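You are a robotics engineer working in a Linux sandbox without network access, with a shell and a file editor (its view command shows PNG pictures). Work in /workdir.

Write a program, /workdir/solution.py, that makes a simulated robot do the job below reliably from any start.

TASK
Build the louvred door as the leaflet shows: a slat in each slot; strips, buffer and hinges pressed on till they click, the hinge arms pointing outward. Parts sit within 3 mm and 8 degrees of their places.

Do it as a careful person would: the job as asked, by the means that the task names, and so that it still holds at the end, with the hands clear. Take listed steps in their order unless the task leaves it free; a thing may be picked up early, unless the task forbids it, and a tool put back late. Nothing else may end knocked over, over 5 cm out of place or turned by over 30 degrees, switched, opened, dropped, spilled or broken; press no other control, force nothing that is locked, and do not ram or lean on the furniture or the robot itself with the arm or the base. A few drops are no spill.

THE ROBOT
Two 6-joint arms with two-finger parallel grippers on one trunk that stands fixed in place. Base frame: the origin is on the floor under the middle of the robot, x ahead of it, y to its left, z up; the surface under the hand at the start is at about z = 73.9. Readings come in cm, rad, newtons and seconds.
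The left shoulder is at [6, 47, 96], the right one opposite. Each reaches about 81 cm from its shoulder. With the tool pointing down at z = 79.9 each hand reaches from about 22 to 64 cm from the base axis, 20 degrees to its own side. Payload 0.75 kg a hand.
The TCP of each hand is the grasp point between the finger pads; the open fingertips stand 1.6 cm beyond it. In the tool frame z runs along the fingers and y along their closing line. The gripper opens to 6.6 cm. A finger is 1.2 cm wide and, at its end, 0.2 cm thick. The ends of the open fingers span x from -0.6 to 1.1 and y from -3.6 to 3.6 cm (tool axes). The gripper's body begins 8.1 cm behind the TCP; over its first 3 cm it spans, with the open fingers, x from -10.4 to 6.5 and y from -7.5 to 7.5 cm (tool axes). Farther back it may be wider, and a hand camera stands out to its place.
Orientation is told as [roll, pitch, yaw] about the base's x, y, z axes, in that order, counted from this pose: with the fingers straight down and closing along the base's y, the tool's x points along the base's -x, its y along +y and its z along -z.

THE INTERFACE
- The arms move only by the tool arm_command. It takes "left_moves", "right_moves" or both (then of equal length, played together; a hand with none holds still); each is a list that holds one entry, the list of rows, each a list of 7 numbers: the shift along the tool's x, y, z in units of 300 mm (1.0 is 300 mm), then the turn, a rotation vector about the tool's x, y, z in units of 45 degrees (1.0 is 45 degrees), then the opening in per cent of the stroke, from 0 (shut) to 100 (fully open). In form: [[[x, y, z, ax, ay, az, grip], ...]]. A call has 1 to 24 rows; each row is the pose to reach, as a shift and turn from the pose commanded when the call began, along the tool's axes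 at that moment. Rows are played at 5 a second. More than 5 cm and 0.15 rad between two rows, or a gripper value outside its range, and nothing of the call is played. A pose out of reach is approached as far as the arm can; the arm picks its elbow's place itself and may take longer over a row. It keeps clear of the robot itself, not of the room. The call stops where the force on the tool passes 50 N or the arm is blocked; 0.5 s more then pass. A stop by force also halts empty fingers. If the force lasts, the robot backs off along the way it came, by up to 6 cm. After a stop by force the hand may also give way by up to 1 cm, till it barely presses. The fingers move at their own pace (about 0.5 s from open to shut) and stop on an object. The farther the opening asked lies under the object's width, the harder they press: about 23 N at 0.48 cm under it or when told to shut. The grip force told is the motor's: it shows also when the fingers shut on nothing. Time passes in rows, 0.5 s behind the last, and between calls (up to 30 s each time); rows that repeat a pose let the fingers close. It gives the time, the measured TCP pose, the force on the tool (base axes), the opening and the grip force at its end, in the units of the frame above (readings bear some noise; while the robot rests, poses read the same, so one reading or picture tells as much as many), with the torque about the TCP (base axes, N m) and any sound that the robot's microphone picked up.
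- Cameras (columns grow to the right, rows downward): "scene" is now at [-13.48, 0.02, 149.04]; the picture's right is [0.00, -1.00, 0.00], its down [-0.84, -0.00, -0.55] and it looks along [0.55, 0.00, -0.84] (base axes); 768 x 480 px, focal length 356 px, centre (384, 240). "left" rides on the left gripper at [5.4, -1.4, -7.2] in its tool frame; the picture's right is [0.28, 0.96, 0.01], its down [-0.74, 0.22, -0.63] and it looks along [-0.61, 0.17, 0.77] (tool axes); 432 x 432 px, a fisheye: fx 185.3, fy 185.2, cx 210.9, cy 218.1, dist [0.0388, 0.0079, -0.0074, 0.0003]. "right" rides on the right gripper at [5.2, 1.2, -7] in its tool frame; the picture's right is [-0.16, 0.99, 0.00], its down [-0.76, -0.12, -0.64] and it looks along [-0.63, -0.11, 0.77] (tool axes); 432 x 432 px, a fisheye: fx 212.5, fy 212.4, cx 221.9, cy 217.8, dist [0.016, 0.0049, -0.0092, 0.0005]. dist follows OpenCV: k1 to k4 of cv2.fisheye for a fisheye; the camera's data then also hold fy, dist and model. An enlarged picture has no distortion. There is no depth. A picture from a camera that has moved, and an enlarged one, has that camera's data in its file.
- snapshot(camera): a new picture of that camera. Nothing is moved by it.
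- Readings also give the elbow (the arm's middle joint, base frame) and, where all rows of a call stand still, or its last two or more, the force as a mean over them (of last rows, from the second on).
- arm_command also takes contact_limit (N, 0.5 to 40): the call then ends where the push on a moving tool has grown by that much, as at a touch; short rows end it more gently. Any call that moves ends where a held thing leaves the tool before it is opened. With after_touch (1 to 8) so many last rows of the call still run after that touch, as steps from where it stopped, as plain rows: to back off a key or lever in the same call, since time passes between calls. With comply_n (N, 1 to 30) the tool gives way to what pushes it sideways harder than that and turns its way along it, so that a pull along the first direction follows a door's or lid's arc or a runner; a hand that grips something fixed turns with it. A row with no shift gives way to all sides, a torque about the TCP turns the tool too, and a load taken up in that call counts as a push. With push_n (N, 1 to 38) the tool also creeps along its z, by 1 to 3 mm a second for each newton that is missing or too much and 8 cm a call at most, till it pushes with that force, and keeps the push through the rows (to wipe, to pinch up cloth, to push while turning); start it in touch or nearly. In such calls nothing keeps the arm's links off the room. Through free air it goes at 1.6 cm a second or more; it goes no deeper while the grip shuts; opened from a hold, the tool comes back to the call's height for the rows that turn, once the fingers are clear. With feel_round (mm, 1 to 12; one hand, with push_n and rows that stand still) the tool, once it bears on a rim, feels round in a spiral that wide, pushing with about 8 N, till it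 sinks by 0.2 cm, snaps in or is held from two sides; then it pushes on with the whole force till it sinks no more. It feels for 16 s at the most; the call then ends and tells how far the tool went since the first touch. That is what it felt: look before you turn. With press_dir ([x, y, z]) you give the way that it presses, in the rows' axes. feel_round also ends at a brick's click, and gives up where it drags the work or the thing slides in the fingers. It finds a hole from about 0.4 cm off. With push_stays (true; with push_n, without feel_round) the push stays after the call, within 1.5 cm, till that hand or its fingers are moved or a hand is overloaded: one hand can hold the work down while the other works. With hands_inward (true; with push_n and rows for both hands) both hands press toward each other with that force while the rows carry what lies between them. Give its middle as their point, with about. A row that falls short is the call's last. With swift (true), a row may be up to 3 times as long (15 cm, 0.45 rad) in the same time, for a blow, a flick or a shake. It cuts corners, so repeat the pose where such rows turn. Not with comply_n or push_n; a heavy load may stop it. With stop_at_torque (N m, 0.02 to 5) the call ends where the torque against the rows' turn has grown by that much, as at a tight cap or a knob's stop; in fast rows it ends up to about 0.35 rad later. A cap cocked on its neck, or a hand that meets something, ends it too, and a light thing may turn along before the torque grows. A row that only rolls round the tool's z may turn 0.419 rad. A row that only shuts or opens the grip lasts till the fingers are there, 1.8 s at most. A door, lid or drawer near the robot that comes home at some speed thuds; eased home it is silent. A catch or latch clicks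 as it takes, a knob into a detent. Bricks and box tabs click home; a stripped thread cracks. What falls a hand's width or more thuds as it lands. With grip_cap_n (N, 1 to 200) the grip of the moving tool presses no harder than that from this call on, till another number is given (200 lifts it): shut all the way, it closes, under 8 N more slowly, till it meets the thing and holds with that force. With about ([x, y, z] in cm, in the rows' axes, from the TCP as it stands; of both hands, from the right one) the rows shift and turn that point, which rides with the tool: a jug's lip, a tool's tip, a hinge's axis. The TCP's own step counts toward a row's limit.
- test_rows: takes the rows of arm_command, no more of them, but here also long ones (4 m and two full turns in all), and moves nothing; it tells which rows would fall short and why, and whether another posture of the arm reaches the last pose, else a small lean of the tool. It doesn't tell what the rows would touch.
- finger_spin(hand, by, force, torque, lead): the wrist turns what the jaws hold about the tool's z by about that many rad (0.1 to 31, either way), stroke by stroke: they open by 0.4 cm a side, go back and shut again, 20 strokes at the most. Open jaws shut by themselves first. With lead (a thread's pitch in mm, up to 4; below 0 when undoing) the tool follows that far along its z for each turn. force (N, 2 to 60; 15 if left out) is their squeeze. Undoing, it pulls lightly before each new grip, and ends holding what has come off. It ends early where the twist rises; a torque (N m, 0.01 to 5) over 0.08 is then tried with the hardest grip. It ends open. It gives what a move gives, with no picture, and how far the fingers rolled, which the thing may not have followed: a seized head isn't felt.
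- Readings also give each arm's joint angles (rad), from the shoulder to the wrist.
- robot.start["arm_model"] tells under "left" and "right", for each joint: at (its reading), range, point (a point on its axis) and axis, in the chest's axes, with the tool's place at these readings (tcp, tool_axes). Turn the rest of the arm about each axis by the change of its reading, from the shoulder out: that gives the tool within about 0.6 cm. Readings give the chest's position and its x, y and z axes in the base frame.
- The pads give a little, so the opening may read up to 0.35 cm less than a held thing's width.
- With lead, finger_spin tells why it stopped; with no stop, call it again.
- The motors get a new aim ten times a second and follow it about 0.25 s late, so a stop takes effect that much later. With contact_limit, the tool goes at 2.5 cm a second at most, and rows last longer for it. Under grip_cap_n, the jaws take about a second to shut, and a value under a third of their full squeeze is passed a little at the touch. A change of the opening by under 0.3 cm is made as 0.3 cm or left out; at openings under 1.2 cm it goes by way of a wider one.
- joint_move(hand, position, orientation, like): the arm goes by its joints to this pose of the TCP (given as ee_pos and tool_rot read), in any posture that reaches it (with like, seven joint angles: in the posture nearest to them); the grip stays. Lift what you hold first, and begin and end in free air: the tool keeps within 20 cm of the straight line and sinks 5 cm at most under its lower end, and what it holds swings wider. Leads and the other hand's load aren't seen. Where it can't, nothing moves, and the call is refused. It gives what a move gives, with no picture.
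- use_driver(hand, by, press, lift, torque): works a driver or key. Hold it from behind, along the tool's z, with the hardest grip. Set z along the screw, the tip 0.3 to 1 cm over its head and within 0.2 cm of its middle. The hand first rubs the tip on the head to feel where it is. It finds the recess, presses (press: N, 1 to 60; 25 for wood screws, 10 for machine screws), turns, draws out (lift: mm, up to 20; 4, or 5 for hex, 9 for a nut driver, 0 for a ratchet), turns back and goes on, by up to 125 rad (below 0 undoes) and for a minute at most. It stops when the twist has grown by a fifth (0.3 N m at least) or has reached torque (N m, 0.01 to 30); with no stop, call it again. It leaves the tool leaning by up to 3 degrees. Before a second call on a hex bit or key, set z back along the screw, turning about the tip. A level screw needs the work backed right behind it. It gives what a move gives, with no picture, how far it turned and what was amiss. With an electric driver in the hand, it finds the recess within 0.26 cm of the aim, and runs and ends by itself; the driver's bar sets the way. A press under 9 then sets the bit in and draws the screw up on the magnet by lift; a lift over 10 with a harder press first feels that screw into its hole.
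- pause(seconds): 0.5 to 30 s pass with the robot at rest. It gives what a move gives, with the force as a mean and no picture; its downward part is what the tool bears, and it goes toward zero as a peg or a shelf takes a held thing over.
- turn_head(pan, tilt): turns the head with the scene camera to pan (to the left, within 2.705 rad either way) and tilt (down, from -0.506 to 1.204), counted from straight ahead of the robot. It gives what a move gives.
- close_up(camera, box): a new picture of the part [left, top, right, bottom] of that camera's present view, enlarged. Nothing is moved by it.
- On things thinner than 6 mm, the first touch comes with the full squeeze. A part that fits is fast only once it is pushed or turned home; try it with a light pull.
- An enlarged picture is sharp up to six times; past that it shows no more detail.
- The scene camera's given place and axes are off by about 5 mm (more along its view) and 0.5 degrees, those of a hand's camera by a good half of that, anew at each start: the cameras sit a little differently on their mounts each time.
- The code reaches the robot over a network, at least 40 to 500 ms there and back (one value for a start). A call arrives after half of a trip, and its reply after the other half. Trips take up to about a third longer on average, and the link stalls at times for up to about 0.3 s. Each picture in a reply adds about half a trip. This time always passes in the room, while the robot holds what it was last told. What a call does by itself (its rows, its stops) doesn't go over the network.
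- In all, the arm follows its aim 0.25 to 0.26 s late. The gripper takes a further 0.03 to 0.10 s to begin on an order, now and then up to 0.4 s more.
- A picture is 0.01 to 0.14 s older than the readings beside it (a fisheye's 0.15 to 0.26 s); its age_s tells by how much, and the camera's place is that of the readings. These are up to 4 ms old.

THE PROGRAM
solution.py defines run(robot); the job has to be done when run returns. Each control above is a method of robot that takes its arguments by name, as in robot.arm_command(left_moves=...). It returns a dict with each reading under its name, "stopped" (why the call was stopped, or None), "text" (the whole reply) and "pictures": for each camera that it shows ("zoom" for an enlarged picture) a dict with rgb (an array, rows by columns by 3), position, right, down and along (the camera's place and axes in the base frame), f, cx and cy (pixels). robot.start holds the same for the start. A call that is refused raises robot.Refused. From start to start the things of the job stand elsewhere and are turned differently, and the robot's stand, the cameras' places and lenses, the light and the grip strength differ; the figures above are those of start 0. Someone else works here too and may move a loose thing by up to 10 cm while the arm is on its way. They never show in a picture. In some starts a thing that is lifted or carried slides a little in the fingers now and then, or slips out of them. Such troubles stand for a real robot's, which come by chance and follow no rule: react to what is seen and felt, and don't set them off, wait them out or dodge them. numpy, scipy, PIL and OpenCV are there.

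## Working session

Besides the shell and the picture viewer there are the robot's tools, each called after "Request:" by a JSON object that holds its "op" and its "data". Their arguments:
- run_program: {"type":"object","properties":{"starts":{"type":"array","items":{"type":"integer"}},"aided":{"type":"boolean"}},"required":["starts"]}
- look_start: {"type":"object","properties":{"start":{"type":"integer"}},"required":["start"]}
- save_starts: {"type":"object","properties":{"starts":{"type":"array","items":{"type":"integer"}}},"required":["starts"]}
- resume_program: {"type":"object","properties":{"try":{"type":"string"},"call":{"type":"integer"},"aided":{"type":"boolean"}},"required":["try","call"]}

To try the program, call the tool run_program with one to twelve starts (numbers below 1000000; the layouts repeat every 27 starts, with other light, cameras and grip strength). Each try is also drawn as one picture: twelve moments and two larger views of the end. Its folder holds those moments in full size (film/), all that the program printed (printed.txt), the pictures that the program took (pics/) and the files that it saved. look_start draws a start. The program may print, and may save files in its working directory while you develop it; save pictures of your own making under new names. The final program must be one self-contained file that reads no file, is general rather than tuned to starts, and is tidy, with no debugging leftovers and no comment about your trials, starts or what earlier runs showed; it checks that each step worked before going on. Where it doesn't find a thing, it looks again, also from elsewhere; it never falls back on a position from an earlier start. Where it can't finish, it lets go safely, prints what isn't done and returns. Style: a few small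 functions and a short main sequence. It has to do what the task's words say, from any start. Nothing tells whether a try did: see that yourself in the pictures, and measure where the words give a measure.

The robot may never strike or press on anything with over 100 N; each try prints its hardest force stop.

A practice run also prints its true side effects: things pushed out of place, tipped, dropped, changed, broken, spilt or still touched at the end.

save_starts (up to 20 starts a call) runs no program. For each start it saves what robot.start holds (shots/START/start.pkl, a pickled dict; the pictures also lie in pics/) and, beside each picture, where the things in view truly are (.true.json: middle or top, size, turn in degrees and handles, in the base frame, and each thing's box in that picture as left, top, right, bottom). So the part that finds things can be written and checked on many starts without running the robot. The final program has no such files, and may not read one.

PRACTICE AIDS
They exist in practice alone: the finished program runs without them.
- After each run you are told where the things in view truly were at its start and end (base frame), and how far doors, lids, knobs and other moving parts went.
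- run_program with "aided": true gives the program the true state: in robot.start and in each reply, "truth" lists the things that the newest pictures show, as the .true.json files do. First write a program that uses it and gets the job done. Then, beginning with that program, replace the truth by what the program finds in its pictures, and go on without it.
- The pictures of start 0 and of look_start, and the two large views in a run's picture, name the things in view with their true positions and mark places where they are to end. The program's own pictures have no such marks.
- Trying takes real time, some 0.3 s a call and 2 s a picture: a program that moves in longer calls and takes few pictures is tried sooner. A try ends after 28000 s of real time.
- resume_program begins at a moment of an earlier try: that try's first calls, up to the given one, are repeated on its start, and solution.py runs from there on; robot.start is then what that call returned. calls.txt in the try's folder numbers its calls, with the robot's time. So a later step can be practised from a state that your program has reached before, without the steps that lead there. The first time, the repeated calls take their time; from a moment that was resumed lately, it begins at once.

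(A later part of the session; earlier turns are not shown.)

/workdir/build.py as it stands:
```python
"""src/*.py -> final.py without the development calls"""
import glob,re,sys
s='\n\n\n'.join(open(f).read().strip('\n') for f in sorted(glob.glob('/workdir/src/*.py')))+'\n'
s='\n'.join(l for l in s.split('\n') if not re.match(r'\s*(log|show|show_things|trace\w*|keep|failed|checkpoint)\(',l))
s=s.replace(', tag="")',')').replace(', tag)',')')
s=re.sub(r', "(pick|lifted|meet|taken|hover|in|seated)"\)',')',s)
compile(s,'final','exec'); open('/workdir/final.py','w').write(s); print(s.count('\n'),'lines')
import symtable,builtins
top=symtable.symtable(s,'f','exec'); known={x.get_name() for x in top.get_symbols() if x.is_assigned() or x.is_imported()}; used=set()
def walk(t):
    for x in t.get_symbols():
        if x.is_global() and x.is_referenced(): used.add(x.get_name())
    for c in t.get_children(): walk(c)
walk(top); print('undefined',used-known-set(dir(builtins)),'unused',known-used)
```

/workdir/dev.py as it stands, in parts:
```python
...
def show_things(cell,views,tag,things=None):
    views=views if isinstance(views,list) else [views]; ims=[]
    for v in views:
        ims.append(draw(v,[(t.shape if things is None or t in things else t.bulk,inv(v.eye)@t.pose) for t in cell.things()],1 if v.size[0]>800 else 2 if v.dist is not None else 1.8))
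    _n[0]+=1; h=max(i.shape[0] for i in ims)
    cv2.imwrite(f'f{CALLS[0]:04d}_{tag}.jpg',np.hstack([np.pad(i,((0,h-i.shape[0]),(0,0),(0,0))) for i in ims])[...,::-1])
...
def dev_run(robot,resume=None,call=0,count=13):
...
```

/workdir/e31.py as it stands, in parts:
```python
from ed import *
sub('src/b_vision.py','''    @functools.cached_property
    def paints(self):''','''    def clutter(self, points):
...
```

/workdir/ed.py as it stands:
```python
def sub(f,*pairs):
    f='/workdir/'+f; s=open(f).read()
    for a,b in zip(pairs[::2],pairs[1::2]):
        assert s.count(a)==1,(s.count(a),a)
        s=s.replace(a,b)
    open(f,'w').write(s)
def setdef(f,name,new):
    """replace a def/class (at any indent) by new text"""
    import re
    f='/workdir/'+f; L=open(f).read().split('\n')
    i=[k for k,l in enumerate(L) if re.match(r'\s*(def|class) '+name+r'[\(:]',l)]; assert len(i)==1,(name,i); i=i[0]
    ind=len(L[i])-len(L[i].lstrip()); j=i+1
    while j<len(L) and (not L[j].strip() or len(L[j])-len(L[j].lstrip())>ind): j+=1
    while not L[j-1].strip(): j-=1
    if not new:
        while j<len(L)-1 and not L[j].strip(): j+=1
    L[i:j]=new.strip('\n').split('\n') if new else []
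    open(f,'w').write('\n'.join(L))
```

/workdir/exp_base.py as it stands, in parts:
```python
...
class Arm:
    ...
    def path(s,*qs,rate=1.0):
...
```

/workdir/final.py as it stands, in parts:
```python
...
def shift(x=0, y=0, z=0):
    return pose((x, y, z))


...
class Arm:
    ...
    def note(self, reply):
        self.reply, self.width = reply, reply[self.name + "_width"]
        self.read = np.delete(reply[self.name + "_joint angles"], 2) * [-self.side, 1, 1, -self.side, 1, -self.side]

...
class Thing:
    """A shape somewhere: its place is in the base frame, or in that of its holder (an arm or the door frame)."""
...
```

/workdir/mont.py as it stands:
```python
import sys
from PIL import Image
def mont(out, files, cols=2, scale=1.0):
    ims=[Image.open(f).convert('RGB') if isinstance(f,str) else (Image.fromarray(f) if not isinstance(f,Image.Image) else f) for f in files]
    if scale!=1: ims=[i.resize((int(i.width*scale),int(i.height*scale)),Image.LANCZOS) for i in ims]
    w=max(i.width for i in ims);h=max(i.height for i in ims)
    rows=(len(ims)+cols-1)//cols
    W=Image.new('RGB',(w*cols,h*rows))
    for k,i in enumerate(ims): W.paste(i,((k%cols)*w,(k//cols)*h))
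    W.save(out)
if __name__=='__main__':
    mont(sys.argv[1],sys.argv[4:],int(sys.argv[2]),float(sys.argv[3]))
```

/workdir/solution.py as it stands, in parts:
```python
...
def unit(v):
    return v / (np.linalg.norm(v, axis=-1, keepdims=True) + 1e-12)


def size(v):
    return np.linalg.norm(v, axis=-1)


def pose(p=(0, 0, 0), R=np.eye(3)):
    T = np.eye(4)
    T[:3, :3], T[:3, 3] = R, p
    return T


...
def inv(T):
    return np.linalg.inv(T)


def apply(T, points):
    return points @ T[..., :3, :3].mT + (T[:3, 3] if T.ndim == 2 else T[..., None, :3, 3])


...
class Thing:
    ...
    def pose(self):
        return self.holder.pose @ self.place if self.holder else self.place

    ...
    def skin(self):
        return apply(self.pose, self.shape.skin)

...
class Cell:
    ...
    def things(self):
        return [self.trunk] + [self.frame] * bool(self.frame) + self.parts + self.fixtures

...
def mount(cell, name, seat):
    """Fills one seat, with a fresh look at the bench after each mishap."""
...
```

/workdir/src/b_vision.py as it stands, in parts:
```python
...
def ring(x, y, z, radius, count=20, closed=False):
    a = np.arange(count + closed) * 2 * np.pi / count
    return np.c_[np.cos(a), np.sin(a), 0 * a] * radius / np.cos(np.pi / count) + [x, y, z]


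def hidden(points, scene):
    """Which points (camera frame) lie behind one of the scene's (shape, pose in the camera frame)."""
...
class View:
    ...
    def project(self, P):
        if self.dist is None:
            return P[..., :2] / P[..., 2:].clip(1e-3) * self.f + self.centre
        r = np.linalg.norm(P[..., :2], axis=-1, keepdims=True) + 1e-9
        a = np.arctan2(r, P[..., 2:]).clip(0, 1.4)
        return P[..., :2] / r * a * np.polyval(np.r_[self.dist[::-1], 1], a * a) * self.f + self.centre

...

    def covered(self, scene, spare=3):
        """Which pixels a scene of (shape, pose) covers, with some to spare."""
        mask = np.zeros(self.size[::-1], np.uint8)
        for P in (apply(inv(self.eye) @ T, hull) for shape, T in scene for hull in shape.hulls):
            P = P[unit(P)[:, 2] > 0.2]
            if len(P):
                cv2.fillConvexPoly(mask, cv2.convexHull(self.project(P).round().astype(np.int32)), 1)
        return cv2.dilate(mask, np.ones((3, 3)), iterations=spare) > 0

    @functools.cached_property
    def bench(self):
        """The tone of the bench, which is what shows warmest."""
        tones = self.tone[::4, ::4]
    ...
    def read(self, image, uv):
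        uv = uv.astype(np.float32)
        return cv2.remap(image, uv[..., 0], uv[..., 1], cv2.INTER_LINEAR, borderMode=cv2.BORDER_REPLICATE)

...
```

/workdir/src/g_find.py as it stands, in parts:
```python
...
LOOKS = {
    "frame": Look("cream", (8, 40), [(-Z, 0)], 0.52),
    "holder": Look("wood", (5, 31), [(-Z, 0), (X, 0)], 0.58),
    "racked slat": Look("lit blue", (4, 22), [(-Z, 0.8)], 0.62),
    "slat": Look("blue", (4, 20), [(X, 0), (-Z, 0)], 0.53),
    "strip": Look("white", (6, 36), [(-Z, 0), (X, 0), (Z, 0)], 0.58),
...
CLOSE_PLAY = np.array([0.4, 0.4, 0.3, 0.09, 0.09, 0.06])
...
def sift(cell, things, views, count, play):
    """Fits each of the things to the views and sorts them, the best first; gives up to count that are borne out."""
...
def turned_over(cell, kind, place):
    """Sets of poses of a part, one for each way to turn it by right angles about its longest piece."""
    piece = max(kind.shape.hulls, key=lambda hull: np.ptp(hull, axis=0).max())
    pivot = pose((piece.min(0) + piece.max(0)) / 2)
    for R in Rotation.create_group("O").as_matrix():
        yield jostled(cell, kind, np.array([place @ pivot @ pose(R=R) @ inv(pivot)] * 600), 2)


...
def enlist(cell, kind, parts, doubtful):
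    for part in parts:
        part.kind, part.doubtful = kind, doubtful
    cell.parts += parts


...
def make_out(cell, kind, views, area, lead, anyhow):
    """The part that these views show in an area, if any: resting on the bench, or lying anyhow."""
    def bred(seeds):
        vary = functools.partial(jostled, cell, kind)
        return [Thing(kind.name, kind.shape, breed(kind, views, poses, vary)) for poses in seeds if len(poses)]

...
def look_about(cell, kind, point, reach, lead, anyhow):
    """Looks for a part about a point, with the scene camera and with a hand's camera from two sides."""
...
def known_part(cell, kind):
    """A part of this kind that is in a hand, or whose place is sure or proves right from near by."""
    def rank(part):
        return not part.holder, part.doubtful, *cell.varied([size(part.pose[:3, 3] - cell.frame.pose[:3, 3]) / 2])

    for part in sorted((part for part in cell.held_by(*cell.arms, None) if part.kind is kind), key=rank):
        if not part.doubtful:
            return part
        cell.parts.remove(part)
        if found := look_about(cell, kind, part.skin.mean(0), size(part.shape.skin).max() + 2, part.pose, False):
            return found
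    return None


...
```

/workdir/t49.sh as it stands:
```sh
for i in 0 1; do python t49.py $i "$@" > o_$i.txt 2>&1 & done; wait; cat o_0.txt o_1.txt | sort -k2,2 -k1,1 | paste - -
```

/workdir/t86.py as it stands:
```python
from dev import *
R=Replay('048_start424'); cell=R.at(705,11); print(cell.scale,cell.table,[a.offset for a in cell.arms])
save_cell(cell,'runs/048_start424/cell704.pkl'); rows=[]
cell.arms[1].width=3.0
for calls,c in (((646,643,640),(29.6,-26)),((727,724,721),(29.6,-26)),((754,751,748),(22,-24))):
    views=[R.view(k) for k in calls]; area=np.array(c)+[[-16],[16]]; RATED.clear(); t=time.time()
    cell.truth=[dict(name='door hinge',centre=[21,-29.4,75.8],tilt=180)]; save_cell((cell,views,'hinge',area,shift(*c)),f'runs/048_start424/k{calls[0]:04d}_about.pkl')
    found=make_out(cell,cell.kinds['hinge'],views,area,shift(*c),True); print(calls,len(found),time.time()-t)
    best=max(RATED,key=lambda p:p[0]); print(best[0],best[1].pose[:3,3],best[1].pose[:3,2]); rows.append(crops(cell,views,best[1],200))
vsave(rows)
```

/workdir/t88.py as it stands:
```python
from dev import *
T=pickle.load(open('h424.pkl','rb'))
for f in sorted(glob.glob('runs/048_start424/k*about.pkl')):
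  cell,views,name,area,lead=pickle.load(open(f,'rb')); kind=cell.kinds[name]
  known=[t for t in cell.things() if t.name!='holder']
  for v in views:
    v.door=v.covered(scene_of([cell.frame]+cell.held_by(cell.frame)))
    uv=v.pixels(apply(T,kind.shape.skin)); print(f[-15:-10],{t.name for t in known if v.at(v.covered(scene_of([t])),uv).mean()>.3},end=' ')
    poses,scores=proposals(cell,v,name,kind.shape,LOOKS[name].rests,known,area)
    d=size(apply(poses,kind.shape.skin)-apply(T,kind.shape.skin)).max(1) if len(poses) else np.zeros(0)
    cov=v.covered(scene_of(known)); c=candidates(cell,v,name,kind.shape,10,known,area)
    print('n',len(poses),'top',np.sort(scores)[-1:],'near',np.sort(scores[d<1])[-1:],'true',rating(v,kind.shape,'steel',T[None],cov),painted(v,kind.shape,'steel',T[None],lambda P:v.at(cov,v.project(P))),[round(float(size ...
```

```bash
cd /workdir && sed -n 322,375p src/g_find.py; ls runs/03*/k*about.pkl | wc -l; ls b49*; cat h49.sh t58.sh; head -c 1500 t58.py
```

```text
def make_out(cell, kind, views, area, lead, anyhow):
    """The part that these views show in an area, if any: resting on the bench, or lying anyhow."""
    def bred(seeds):
        vary = functools.partial(jostled, cell, kind)
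        return [Thing(kind.name, kind.shape, breed(kind, views, poses, vary)) for poses in seeds if len(poses)]

    known, things = [thing for thing in cell.things() if thing.name != "holder"], [Thing(kind.name, kind.shape, lead)]
    for view in views:
        view.door = view.covered(scene_of([cell.frame] + cell.held_by(cell.frame)))
        things += candidates(cell, view, kind.name, kind.shape, 10, known, area)
    if anyhow:
        things += bred(tumbled(cell, kind, views, area, lead))
    found, least = sift(cell, things, views, 1, CLOSE_PLAY), LOOKS[kind.name].least
    if 0.65 * least < things[0].likeness < 1.15 * least:
        found = sift(cell, things[:1] + bred(turned_over(cell, kind, things[0].place)), views, 1, CLOSE_PLAY)
    return [thing for thing in found if thing.likeness > 1.06 * least]


def look_about(cell, kind, point, reach, lead, anyhow):
    """Looks for a part about a point, with the scene camera and with a hand's camera from two sides."""
    park(cell, *cell.arms)
    area = point[:2] + [[-reach], [reach]]
    views = [cell.zoom(rectangle(*area.T, point[2]))]
    for k in (1, 1.4, 2):
        choices = [(arm, vantages(cell, arm, point, k * (11 + reach / 2), 0.35 * k)) for arm in cell.arms]
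        arm, hands = max(choices, key=lambda pair: len(pair[1]))
        if len(hands) > 3:
            break
    ways = unit(apply(hands, arm.mount[None, :3, 3])[:, 0] - point)
    for _ in range(min(2, len(hands))):
        apart = np.min([size(ways - unit(view.eye[:3, 3] - point)) for view in views], 0)
        travel(cell, arm, hands[np.argmax(apart.clip(0, 0.7) + 1.5 * ways[:, 2])])
        views.insert(0, cell.hand_view(arm))
    keep(cell, "about", views, kind.name, area, lead)
    found = make_out(cell, kind, views, area, lead, anyhow)
    enlist(cell, kind, found, False)
    show_things(cell, views, "about", found)
    return found[0] if found else None


def hunt(cell, kind, lead):
    """Looks for a part under the place where one was last seen or suspected, and again if it shows up aside of that."""
    found = look_about(cell, kind, np.r_[lead[:2, 3], cell.table + 1], 16, lead, True)
    if not found or size((found.pose - lead)[:2, 3]) < 4:
        return found
    cell.parts.remove(found)
    return look_about(cell, kind, found.skin.mean(0), size(kind.shape.skin).max() + 4, found.pose, True)


def known_part(cell, kind):
    """A part of this kind that is in a hand, or whose place is sure or proves right from near by."""
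    def rank(part):
        return not part.holder, part.doubtful, *cell.varied([size(part.pose[:3, 3] - cell.frame.pose[:3, 3]) / 2])
398
b49_new.txt
b49_old.txt
tr '\t' '\n' < $1 | grep "/k" | sed 's/true //g; s/ false /\//g; s/ [0-9]*s$//; s/\/k/:/' | paste - - - -
for i in 0 1; do python t58.py $i "$@" > o_$i.txt 2>&1 & done; wait; cat o_0.txt o_1.txt | sort -k2,2 -k1,1 | paste - - -
"""close-look benchmark: t58.py half [regex]"""
from dev import *
import dev,re
dev.log=lambda *a:None; n=0
for f in sorted(glob.glob('runs/03*/k*about.pkl')):
    D=pickle.load(open(f,'rb'))
    if len(D)<5: continue
    cell,views,name,area,lead=D
    if abs(np.ptp(area[:,0])-32)<.01 or (len(sys.argv)>2 and not re.search(sys.argv[2],f+name)) or not cell.truth: continue
    n+=1
    if n%2!=int(sys.argv[1]): continue
    known=[p.skin.mean(0) for p in cell.parts if p.kind.name==name]
    tr=[t for t in cell.truth if t['name']==TN[name] and all(size(k-t['centre'])>1.3 for k in known)]
    R=RATED; R.clear(); t0=time.time(); found=make_out(cell,cell.kinds[name],views,area,lead,False)
    def err(t): return min([size(apply(t.pose,(t.shape.skin.min(0)+t.shape.skin.max(0))/2)-u['centre']) for u in tr],default=99)
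    print(f[5:8]+f[14:-10],name,'%d/%d'%tuple(100*max([s for s,t in R if (err(t)<1.3)==k],default=0) for k in (True,False)),'ok %.1f up%.1f'%(err(found[0]),found[0].pose[2,2]) if found and err(found[0])<1.3 else 'WRONG' if found else 'MISS' if tr else 'none',flush=True)
```

```bash
cd /workdir && cat > e34.py <<'E'
from ed import *
setdef('src/b_vision.py','covered','''
    def covered(self, scene, spare=3):
        """Which pixels a scene of (shape, pose) covers, with some to spare. A fisheye bends the outlines."""
        mask = np.zeros(self.size[::-1], np.uint8)
        for P in (unit(apply(inv(self.eye) @ T, hull)) for shape, T in scene for hull in shape.hulls):
            P = P[P[:, 2] > 0.2]
            if len(P):
                corners = P[cv2.convexHull((P[:, :2] / P[:, 2:]).astype(np.float32), returnPoints=False).ravel()]
                rim = np.linspace(corners, np.roll(corners, -1, 0), 16, axis=1).reshape(-1, 3)
                cv2.fillPoly(mask, [self.project(rim).round().astype(np.int32)], 1)
        return cv2.dilate(mask, np.ones((3, 3)), iterations=spare) > 0
''')
sub('src/g_find.py',
'"""The part that these views show in an area, if any: resting on the bench, or lying anyhow."""',
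'"""The best guess at a part in an area of these views: resting on the bench, or lying anyhow."""',
'''        found = sift(cell, things[:1] + bred(turned_over(cell, kind, things[0].place)), views, 1, CLOSE_PLAY)
    return [thing for thing in found if thing.likeness > 1.06 * least]
''','''        things = things[:1] + bred(turned_over(cell, kind, things[0].place))
        found = sift(cell, things, views, 1, CLOSE_PLAY)
    return (found or things)[0]


def is_clear(guess):
    return guess.likeness > 1.06 * LOOKS[guess.name].least


def admit(cell, kind, guess):
    """Takes a guess for a part, if it is clear enough."""
    if not is_clear(guess):
        return None
    enlist(cell, kind, [guess], False)
    return guess
''',
'''    ways = unit(apply(hands, arm.mount[None, :3, 3])[:, 0] - point)
''','''    eyes = apply(hands, arm.mount[None, :3, 3])[:, 0]
    ways = unit(eyes - point)
    blocked = np.array([hidden(ring(*point, reach / 2) - eye, [(cell.trunk.bulk, pose(-eye))]).mean() for eye in eyes])
''',
'apart.clip(0, 0.7) + 1.5 * ways[:, 2])','apart.clip(0, 0.7) + 1.5 * ways[:, 2] - 2 * blocked)',
'''    found = make_out(cell, kind, views, area, lead, anyhow)
    enlist(cell, kind, found, False)
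    show_things(cell, views, "about", found)
    return found[0] if found else None
''','''    return make_out(cell, kind, views, area, lead, anyhow)
''',
'''        if found := look_about(cell, kind, part.skin.mean(0), size(part.shape.skin).max() + 2, part.pose, False):
            return found
''','''        guess = look_about(cell, kind, part.skin.mean(0), size(part.shape.skin).max() + 2, part.pose, False)
        if admit(cell, kind, guess):
            return guess
''')
setdef('src/g_find.py','hunt','''
def hunt(cell, kind, lead):
    """Looks for a part where one was last seen or suspected, and again at what shows up there unclearly or aside."""
    guess = look_about(cell, kind, np.r_[lead[:2, 3], cell.table + 1], 16, lead, True)
    if guess.likeness > 0.8 * LOOKS[kind.name].least and (not is_clear(guess) or size((guess.pose - lead)[:2, 3]) > 4):
        guess = look_about(cell, kind, guess.skin.mean(0), size(kind.shape.skin).max() + 4, guess.pose, True)
    return admit(cell, kind, guess)
''')
for f in ('t49.py','t58.py','t86.py'):
    import re
    s=open(f).read(); s=re.sub(r'found=(make_out\(.*?(True|False)\))',r'found=list(filter(is_clear,[\1]))',s); open(f,'w').write(s)
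E
python e34.py && grep -n "look_about\|make_out" src/*.py | cut -c1-110 && python t88.py && python t86.py | tail -12; sync
```

```text
src/g_find.py:323:def make_out(cell, kind, views, area, lead, anyhow):
src/g_find.py:354:def look_about(cell, kind, point, reach, lead, anyhow):
src/g_find.py:372:    return make_out(cell, kind, views, area, lead, anyhow)
src/g_find.py:377:    guess = look_about(cell, kind, np.r_[lead[:2, 3], cell.table + 1], 16, lead, True)
src/g_find.py:379:        guess = look_about(cell, kind, guess.skin.mean(0), size(kind.shape.skin).max() + 4, 
src/g_find.py:392:        guess = look_about(cell, kind, part.skin.mean(0), size(part.shape.skin).max() + 2, p
k0646 set() n 14750 top [0.391] near [0.26] true [0.282] [0.869] [25, 22, 16, 5, 30, 32, 21, 34, 28, 26]
k0646 set() n 24623 top [0.49] near [0.49] true [0.413] [0.861] [0, 4, 6, 10, 16, 7, 17, 9, 25, 22]
k0646 {'trunk'} n 4476 top [0.301] near [0.13] true [0.108] [0.563] [25, 26, 25, 6, 18, 28, 29, 20, 26, 7]
k0727 set() n 4522 top [0.415] near [] true [0.039] [0.9] [23, 25, 25, 13, 25, 25, 12, 18, 24, 17]
k0727 set() n 20258 top [0.377] near [0.368] true [0.37] [0.877] [7, 0, 24, 7, 19, 27, 22, 12, 3, 20]
k0727 {'trunk'} n 2049 top [0.25] near [0.107] true [0.1] [0.563] [25, 24, 20, 6, 27, 24, 30, 7, 23, 29]
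k0754 set() n 17831 top [0.429] near [0.327] true [0.275] [0.808] [9, 6, 10, 6, 8, 8, 3, 5, 7, 23]
k0754 set() n 22787 top [0.465] near [0.465] true [0.45] [0.9] [0, 4, 15, 22, 3, 24, 7, 22, 8, 16]
k0754 {'trunk'} n 353 top [0.209] near [0.113] true [0.129] [0.563] [7, 20, 7, 25, 7, 23, 22, 4, 20, 24]
0.9768665183931684 73.7101518895994 [array([ 0.017, -0.001,  0.002, -0.008,  0.069,  0.091]), array([ 0.007, -0.001,  0.006,  0.019,  0.012, -0.079])]
   0 find hinge 1 ['*59', '38', '36', '35'] [ 21.  -27.5  76.6]
(646, 643, 640) 1 55.05584216117859
0.598647636591967 [ 20.976 -27.524  76.557] [ 0.026 -0.018 -0.999]
   0 find hinge 1 ['*51', '43', '34', '30'] [ 21.  -27.5  76.5]
   0 find hinge 1 ['*52', '52', '34', '39'] [ 21.  -27.5  76.5]
(727, 724, 721) 0 71.5459475517273
0.5277236329868419 [ 20.979 -27.547  76.55 ] [ 0.022 -0.002 -1.   ]
   0 find hinge 1 ['*55', '36', '35', '31'] [ 21.  -27.6  76.5]
   0 find hinge 1 ['*55', '55', '32', '32'] [ 21.  -27.6  76.5]
(754, 751, 748) 1 72.39929103851318
0.5573093524836318 [ 20.994 -27.577  76.484] [-0.03   0.034 -0.999]
```

View /workdir/v.png

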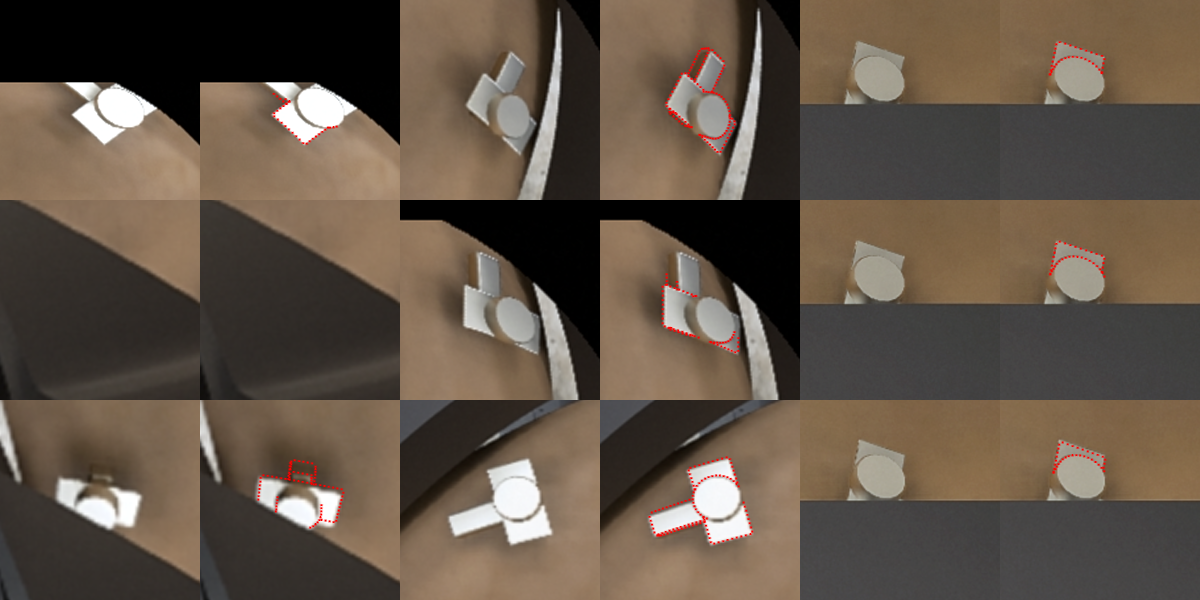

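```bash
cd /workdir && cat > sol_res.py <<'E'
import sys; sys.path.insert(0,'/workdir')
import dev
def run(robot):
    load=dev.load_cell
    def loaded(r,name):
        cell=load(r,name)
        for a in cell.arms: a.note(robot.start); a.command=a.read-dev.SAG; a.opening=a.width; a.benches=[]
        cell.leads=[dev.Thing('hinge',cell.kinds['hinge'].shape,dev.shift(29.6,-26,75))]
        return cell
    dev.load_cell=loaded
    dev.dev_run(robot,'048_start424',704)
E
cp sol_res.py solution.py; python build.py; sync
```

```text
2004 lines
undefined set() unused {'run'}
```

Request:
{"op": "resume_program", "data": {"try": "048_start424", "call": 704}}

```text
start 424: the program ran to its end; ended at 1549 s after 228 calls; force stops 0; side effects: none; picture: runs/050_start424/film.png
truly, at the start (base frame, cm): door frame middle [43.0, -6.7, 75.9], turned 161.0 degrees; louvre slat middle [42.8, 35.7, 76.1], turned 82.0 degrees; louvre slat middle [41.7, 33.0, 76.1], turned 82.0 degrees; louvre slat middle [40.5, 30.3, 76.1], turned 82.0 degrees; louvre slat middle [39.3, 27.6, 76.1], turned 82.0 degrees; louvre slat middle [38.1, 24.9, 76.1], turned 82.0 degrees; louvre slat middle [37.0, 22.2, 76.1], turned 82.0 degrees; louvre slat middle [35.8, 19.5, 76.1], turned 82.0 degrees; louvre slat middle [34.6, 16.9, 76.1], turned 82.0 degrees; cover strip middle [40.4, -56.1, 74.6], turned -21.0 degrees; cover strip middle [50.9, -39.0, 74.6], turned 177.0 degrees; door hinge middle [37.6, -45.9, 76.4], turned -100.0 degrees; door hinge middle [29.8, -27.5, 75.8], turned -174.0 degrees; door buffer middle [54.0, -30.2, 74.6], turned -106.0 degrees; hinge holder middle [33.1, -45.1, 74.6], turned -100.0 degrees; slat rack middle [38.7, 26.3, 74.8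], turned -114.0 degrees
truly, at the end (base frame, cm): door frame middle [43.3, -6.7, 75.9], turned 160.0 degrees; louvre slat middle [53.0, -10.1, 75.6], turned 160.0 degrees; louvre slat middle [50.2, -9.0, 75.6], turned 160.0 degrees; louvre slat middle [47.4, -8.2, 75.6], turned 160.0 degrees; louvre slat middle [44.7, -7.2, 75.6], turned 160.0 degrees; louvre slat middle [41.9, -6.1, 75.6], turned 160.0 degrees; louvre slat middle [39.1, -5.2, 75.6], turned 160.0 degrees; louvre slat middle [36.4, -4.3, 75.6], turned 160.0 degrees; louvre slat middle [33.6, -3.2, 75.6], turned 160.0 degrees; cover strip middle [40.8, -13.9, 77.9], turned -20.0 degrees; cover strip middle [45.9, 0.5, 77.9], turned -19.0 degrees; door hinge middle [49.1, -21.1, 78.1], turned 161.0 degrees; door hinge middle [29.7, -14.3, 78.1], turned 161.0 degrees; door buffer middle [46.7, 2.8, 77.5], turned -31.0 degrees; hinge holder middle [33.1, -45.1, 74.6], turned -100.0 degrees; corner post middle [40.9, 74.7, 81.8], turned -97.0 degrees
The door is built.
real 407 cpu 147
```

```bash
cd /workdir && cp bak/final_046.py solution.py; d=$(ls -d runs/049*); echo $d; grep -E "find hinge|FAILED|=====|look pick|look lifted|snap" $d/log.txt | cut -c1-130; (sh t49.sh > b49_e34.txt 2>&1 &) ; echo started
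```

```text
startedls: cannot access 'runs/049*': No such file or directory
grep: /log.txt: No such file or directory
```

```bash
cd /workdir && cmp solution.py bak/final_046.py; grep -E "find hinge|FAILED|=====|look pick|look lifted|snap" runs/050_start424/log.txt | cut -c1-110; for i in $(seq 110); do pgrep -f t49.py >/dev/null || break; sleep 5; done; pgrep -f t49.py | wc -l; wc -l o_0.txt o_1.txt b49_e34.txt b49_new.txt
```

```text
 704 ===== hinge 11
 711 find hinge 3 ['46', '42', '42', '40', '37', '35']
 718 find hinge 1 ['*59', '59', '36', '36'] [ 21.  -27.6  76.5]
 728 find hinge 1 ['*61', '61', '61', '61'] [ 21.  -27.5  76.5]
 733 look pick [0.74] 72/96 28/39 w73 like 0.81 [ 0.03 -0.   -0.05 -0.01 -0.01  0.01]
 742 look lifted [0.68, 0.67] 73/94 38/68 w58 like 0.88 [ 0.07 -0.03 -0.01  0.02  0.01  0.01]
 794    TEXT ['heard: snap'] ['heard']
 797 ===== buffer 12
 815 look pick [0.85] 64/72 72/86 w79 like 1.0 [-0.03  0.01  0.03  0.    0.   -0.  ]
 824 look lifted [0.76] 48/63 17/21 w75 like 0.41 [ 0.05  0.   -0.06 -0.   -0.   -0.  ]
 924    TEXT ['heard: snap'] ['heard']
2
  15 o_0.txt
  11 o_1.txt
   0 b49_e34.txt
  28 b49_new.txt
  54 total
```

```bash
cd /workdir && pgrep -f t49.py | wc -l && cat h49.sh && sh h49.sh b49_new.txt; echo; sh h49.sh b49_e34.txt; du -sh runs; df -h /workdir | tail -1
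```

```text
2
tr '\t' '\n' < $1 | grep "/k" | sed 's/true //g; s/ false /\//g; s/ [0-9]*s$//; s/\/k/:/' | paste - - - -
03130:1621 buffer 75/6 OK	03138:1185 buffer 45/47 WRONG	03138:1234 buffer 64/38 OK	036178:0937 buffer 42/9 OK
037167:0910 buffer 58/11 OK	03130:1271 hinge 63/31 OK	03130:1364 hinge 66/37 OK	03130:1419 hinge 0/41 none
03130:1439 hinge 0/32 none	03130:1474 hinge 61/46 OK	03134:1101 hinge 0/37 none	03134:1153 hinge 0/52 WRONG
03134:1172 hinge 0/47 none	03362:0898 hinge 71/34 OK	03396:0816 hinge 58/18 OK	03396:0863 hinge 79/51 OK
03396:0912 hinge 48/49 MISS	036179:0949 hinge 63/32 OK	037163:0814 hinge 25/44 MISS	037163:1193 hinge 56/33 OK
037163:1208 hinge 56/30 OK	037163:1334 hinge 32/41 MISS	037163:1448 hinge 46/45 MISS	037170:0920 hinge 74/28 OK
03127:0331 slat 89/50 OK	03127:0512 slat 88/15 OK	03130:0318 slat 88/42 OK	03130:0764 slat 0/62 WRONG
03130:0860 slat 0/12 none	03130:0869 slat 89/46 OK	03131:0491 slat 78/66 OK	03132:0487 slat 89/0 OK
03134:0659 slat 57/37 OK	03134:0693 slat 65/0 OK	03138:0161 slat 63/47 OK	03232:0152 slat 94/7 OK
03243:0312 slat 77/23 OK	03243:1083 slat 59/51 OK	03246:0355 slat 93/50 OK	034124:0640 slat 78/54 OK
034124:0702 slat 90/50 OK	034124:0729 slat 90/62 OK	03127:0899 strip 68/34 OK	03127:0988 strip 0/23 none
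03127:0998 strip 75/33 OK	03130:1043 strip 82/41 OK	03232:0775 strip 79/22 OK	03242:0753 strip 72/51 OK
03242:0843 strip 0/37 none	03242:0854 strip 0/23 none	03242:0870 strip 0/58 WRONG	03242:0900 strip 0/66 WRONG
03367:0718 strip 84/64 OK	03391:0750 strip 81/66 OK	03391:0761 strip 79/62 OK	

8.5G	runs
/dev/vda        252G   11G   71G  13% /
```

```bash
cd /workdir; ls
```

```text
__pycache__
a.png
a0640.png
a0702.png
a0729.png
a114.png
a115.png
a120.png
a125.png
arm_obs.pkl
b.txt
b49_e34.txt
b49_new.txt
b49_old.txt
b56_new.txt
b56_old.txt
b58_e23.txt
b58_new.txt
b58_old.txt
bak
build.py
bundle.py
check44.py
check46.py
check47.py
crop.py
dev.py
e1.py
e10.py
e11.py
e12.py
e13.py
e14.py
e15.py
e16.py
e17.py
e18.py
e19.py
e2.py
e20.py
e21.py
e22.py
e23.py
e3.py
e31.py
e32.py
e33.py
e34.py
e4.py
e5.py
e6.py
e7.py
e8.py
e9.py
ed.py
exp_app.py
exp_base.py
exp_cal.py
exp_press.py
exp_slats.py
f0000_survey.jpg
final.py
h424.pkl
h49.sh
hard10.pkl
hard17.pkl
hb
lg.sh
mont.py
o1
o1.png
o2
o_0.txt
o_1.txt
o_2.txt
o_3.txt
o_4.txt
pano
pics
runs
shots
slips.py
sol_bench.py
sol_dev.py
sol_drop.py
sol_near.py
sol_res.py
solution.py
src
st.py
start0
t1.py
t10.py
t11.py
t12.py
t13.py
t13.sh
t14.py
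t15.py
t16.py
t17.py
t18.py
t19.py
t2.py
t20.py
t21.py
t22.py
t23.py
t24.py
t25.py
t26.py
t27.py
t28.py
t29.py
t3.py
t30.py
t31.py
t32.py
t33.py
t34.py
t35.py
t36.py
t37.py
t38.py
t39.py
t4.py
t40.py
t41.py
t42.py
t43.py
t44.py
t45.py
t46.py
t47.py
t48.py
t49.py
t49.sh
t5.py
t50.py
t51.py
t51.sh
t52.py
t53.py
t54.py
t55.py
t56.py
t56.sh
t57.py
t58.py
t58.sh
t59.py
t6.py
t60.py
t61.py
t62.py
t63.py
t64.py
t65.py
t66.py
t67.py
t68.py
t69.py
t7.py
t70.py
t71.py
t8.py
t80.py
t81.py
t82.py
t83.py
t84.py
t85.py
t86.py
t87.py
t88.py
t9.py
v
v.png
v46.png
v47.png
v47b.png
x1
x2
```

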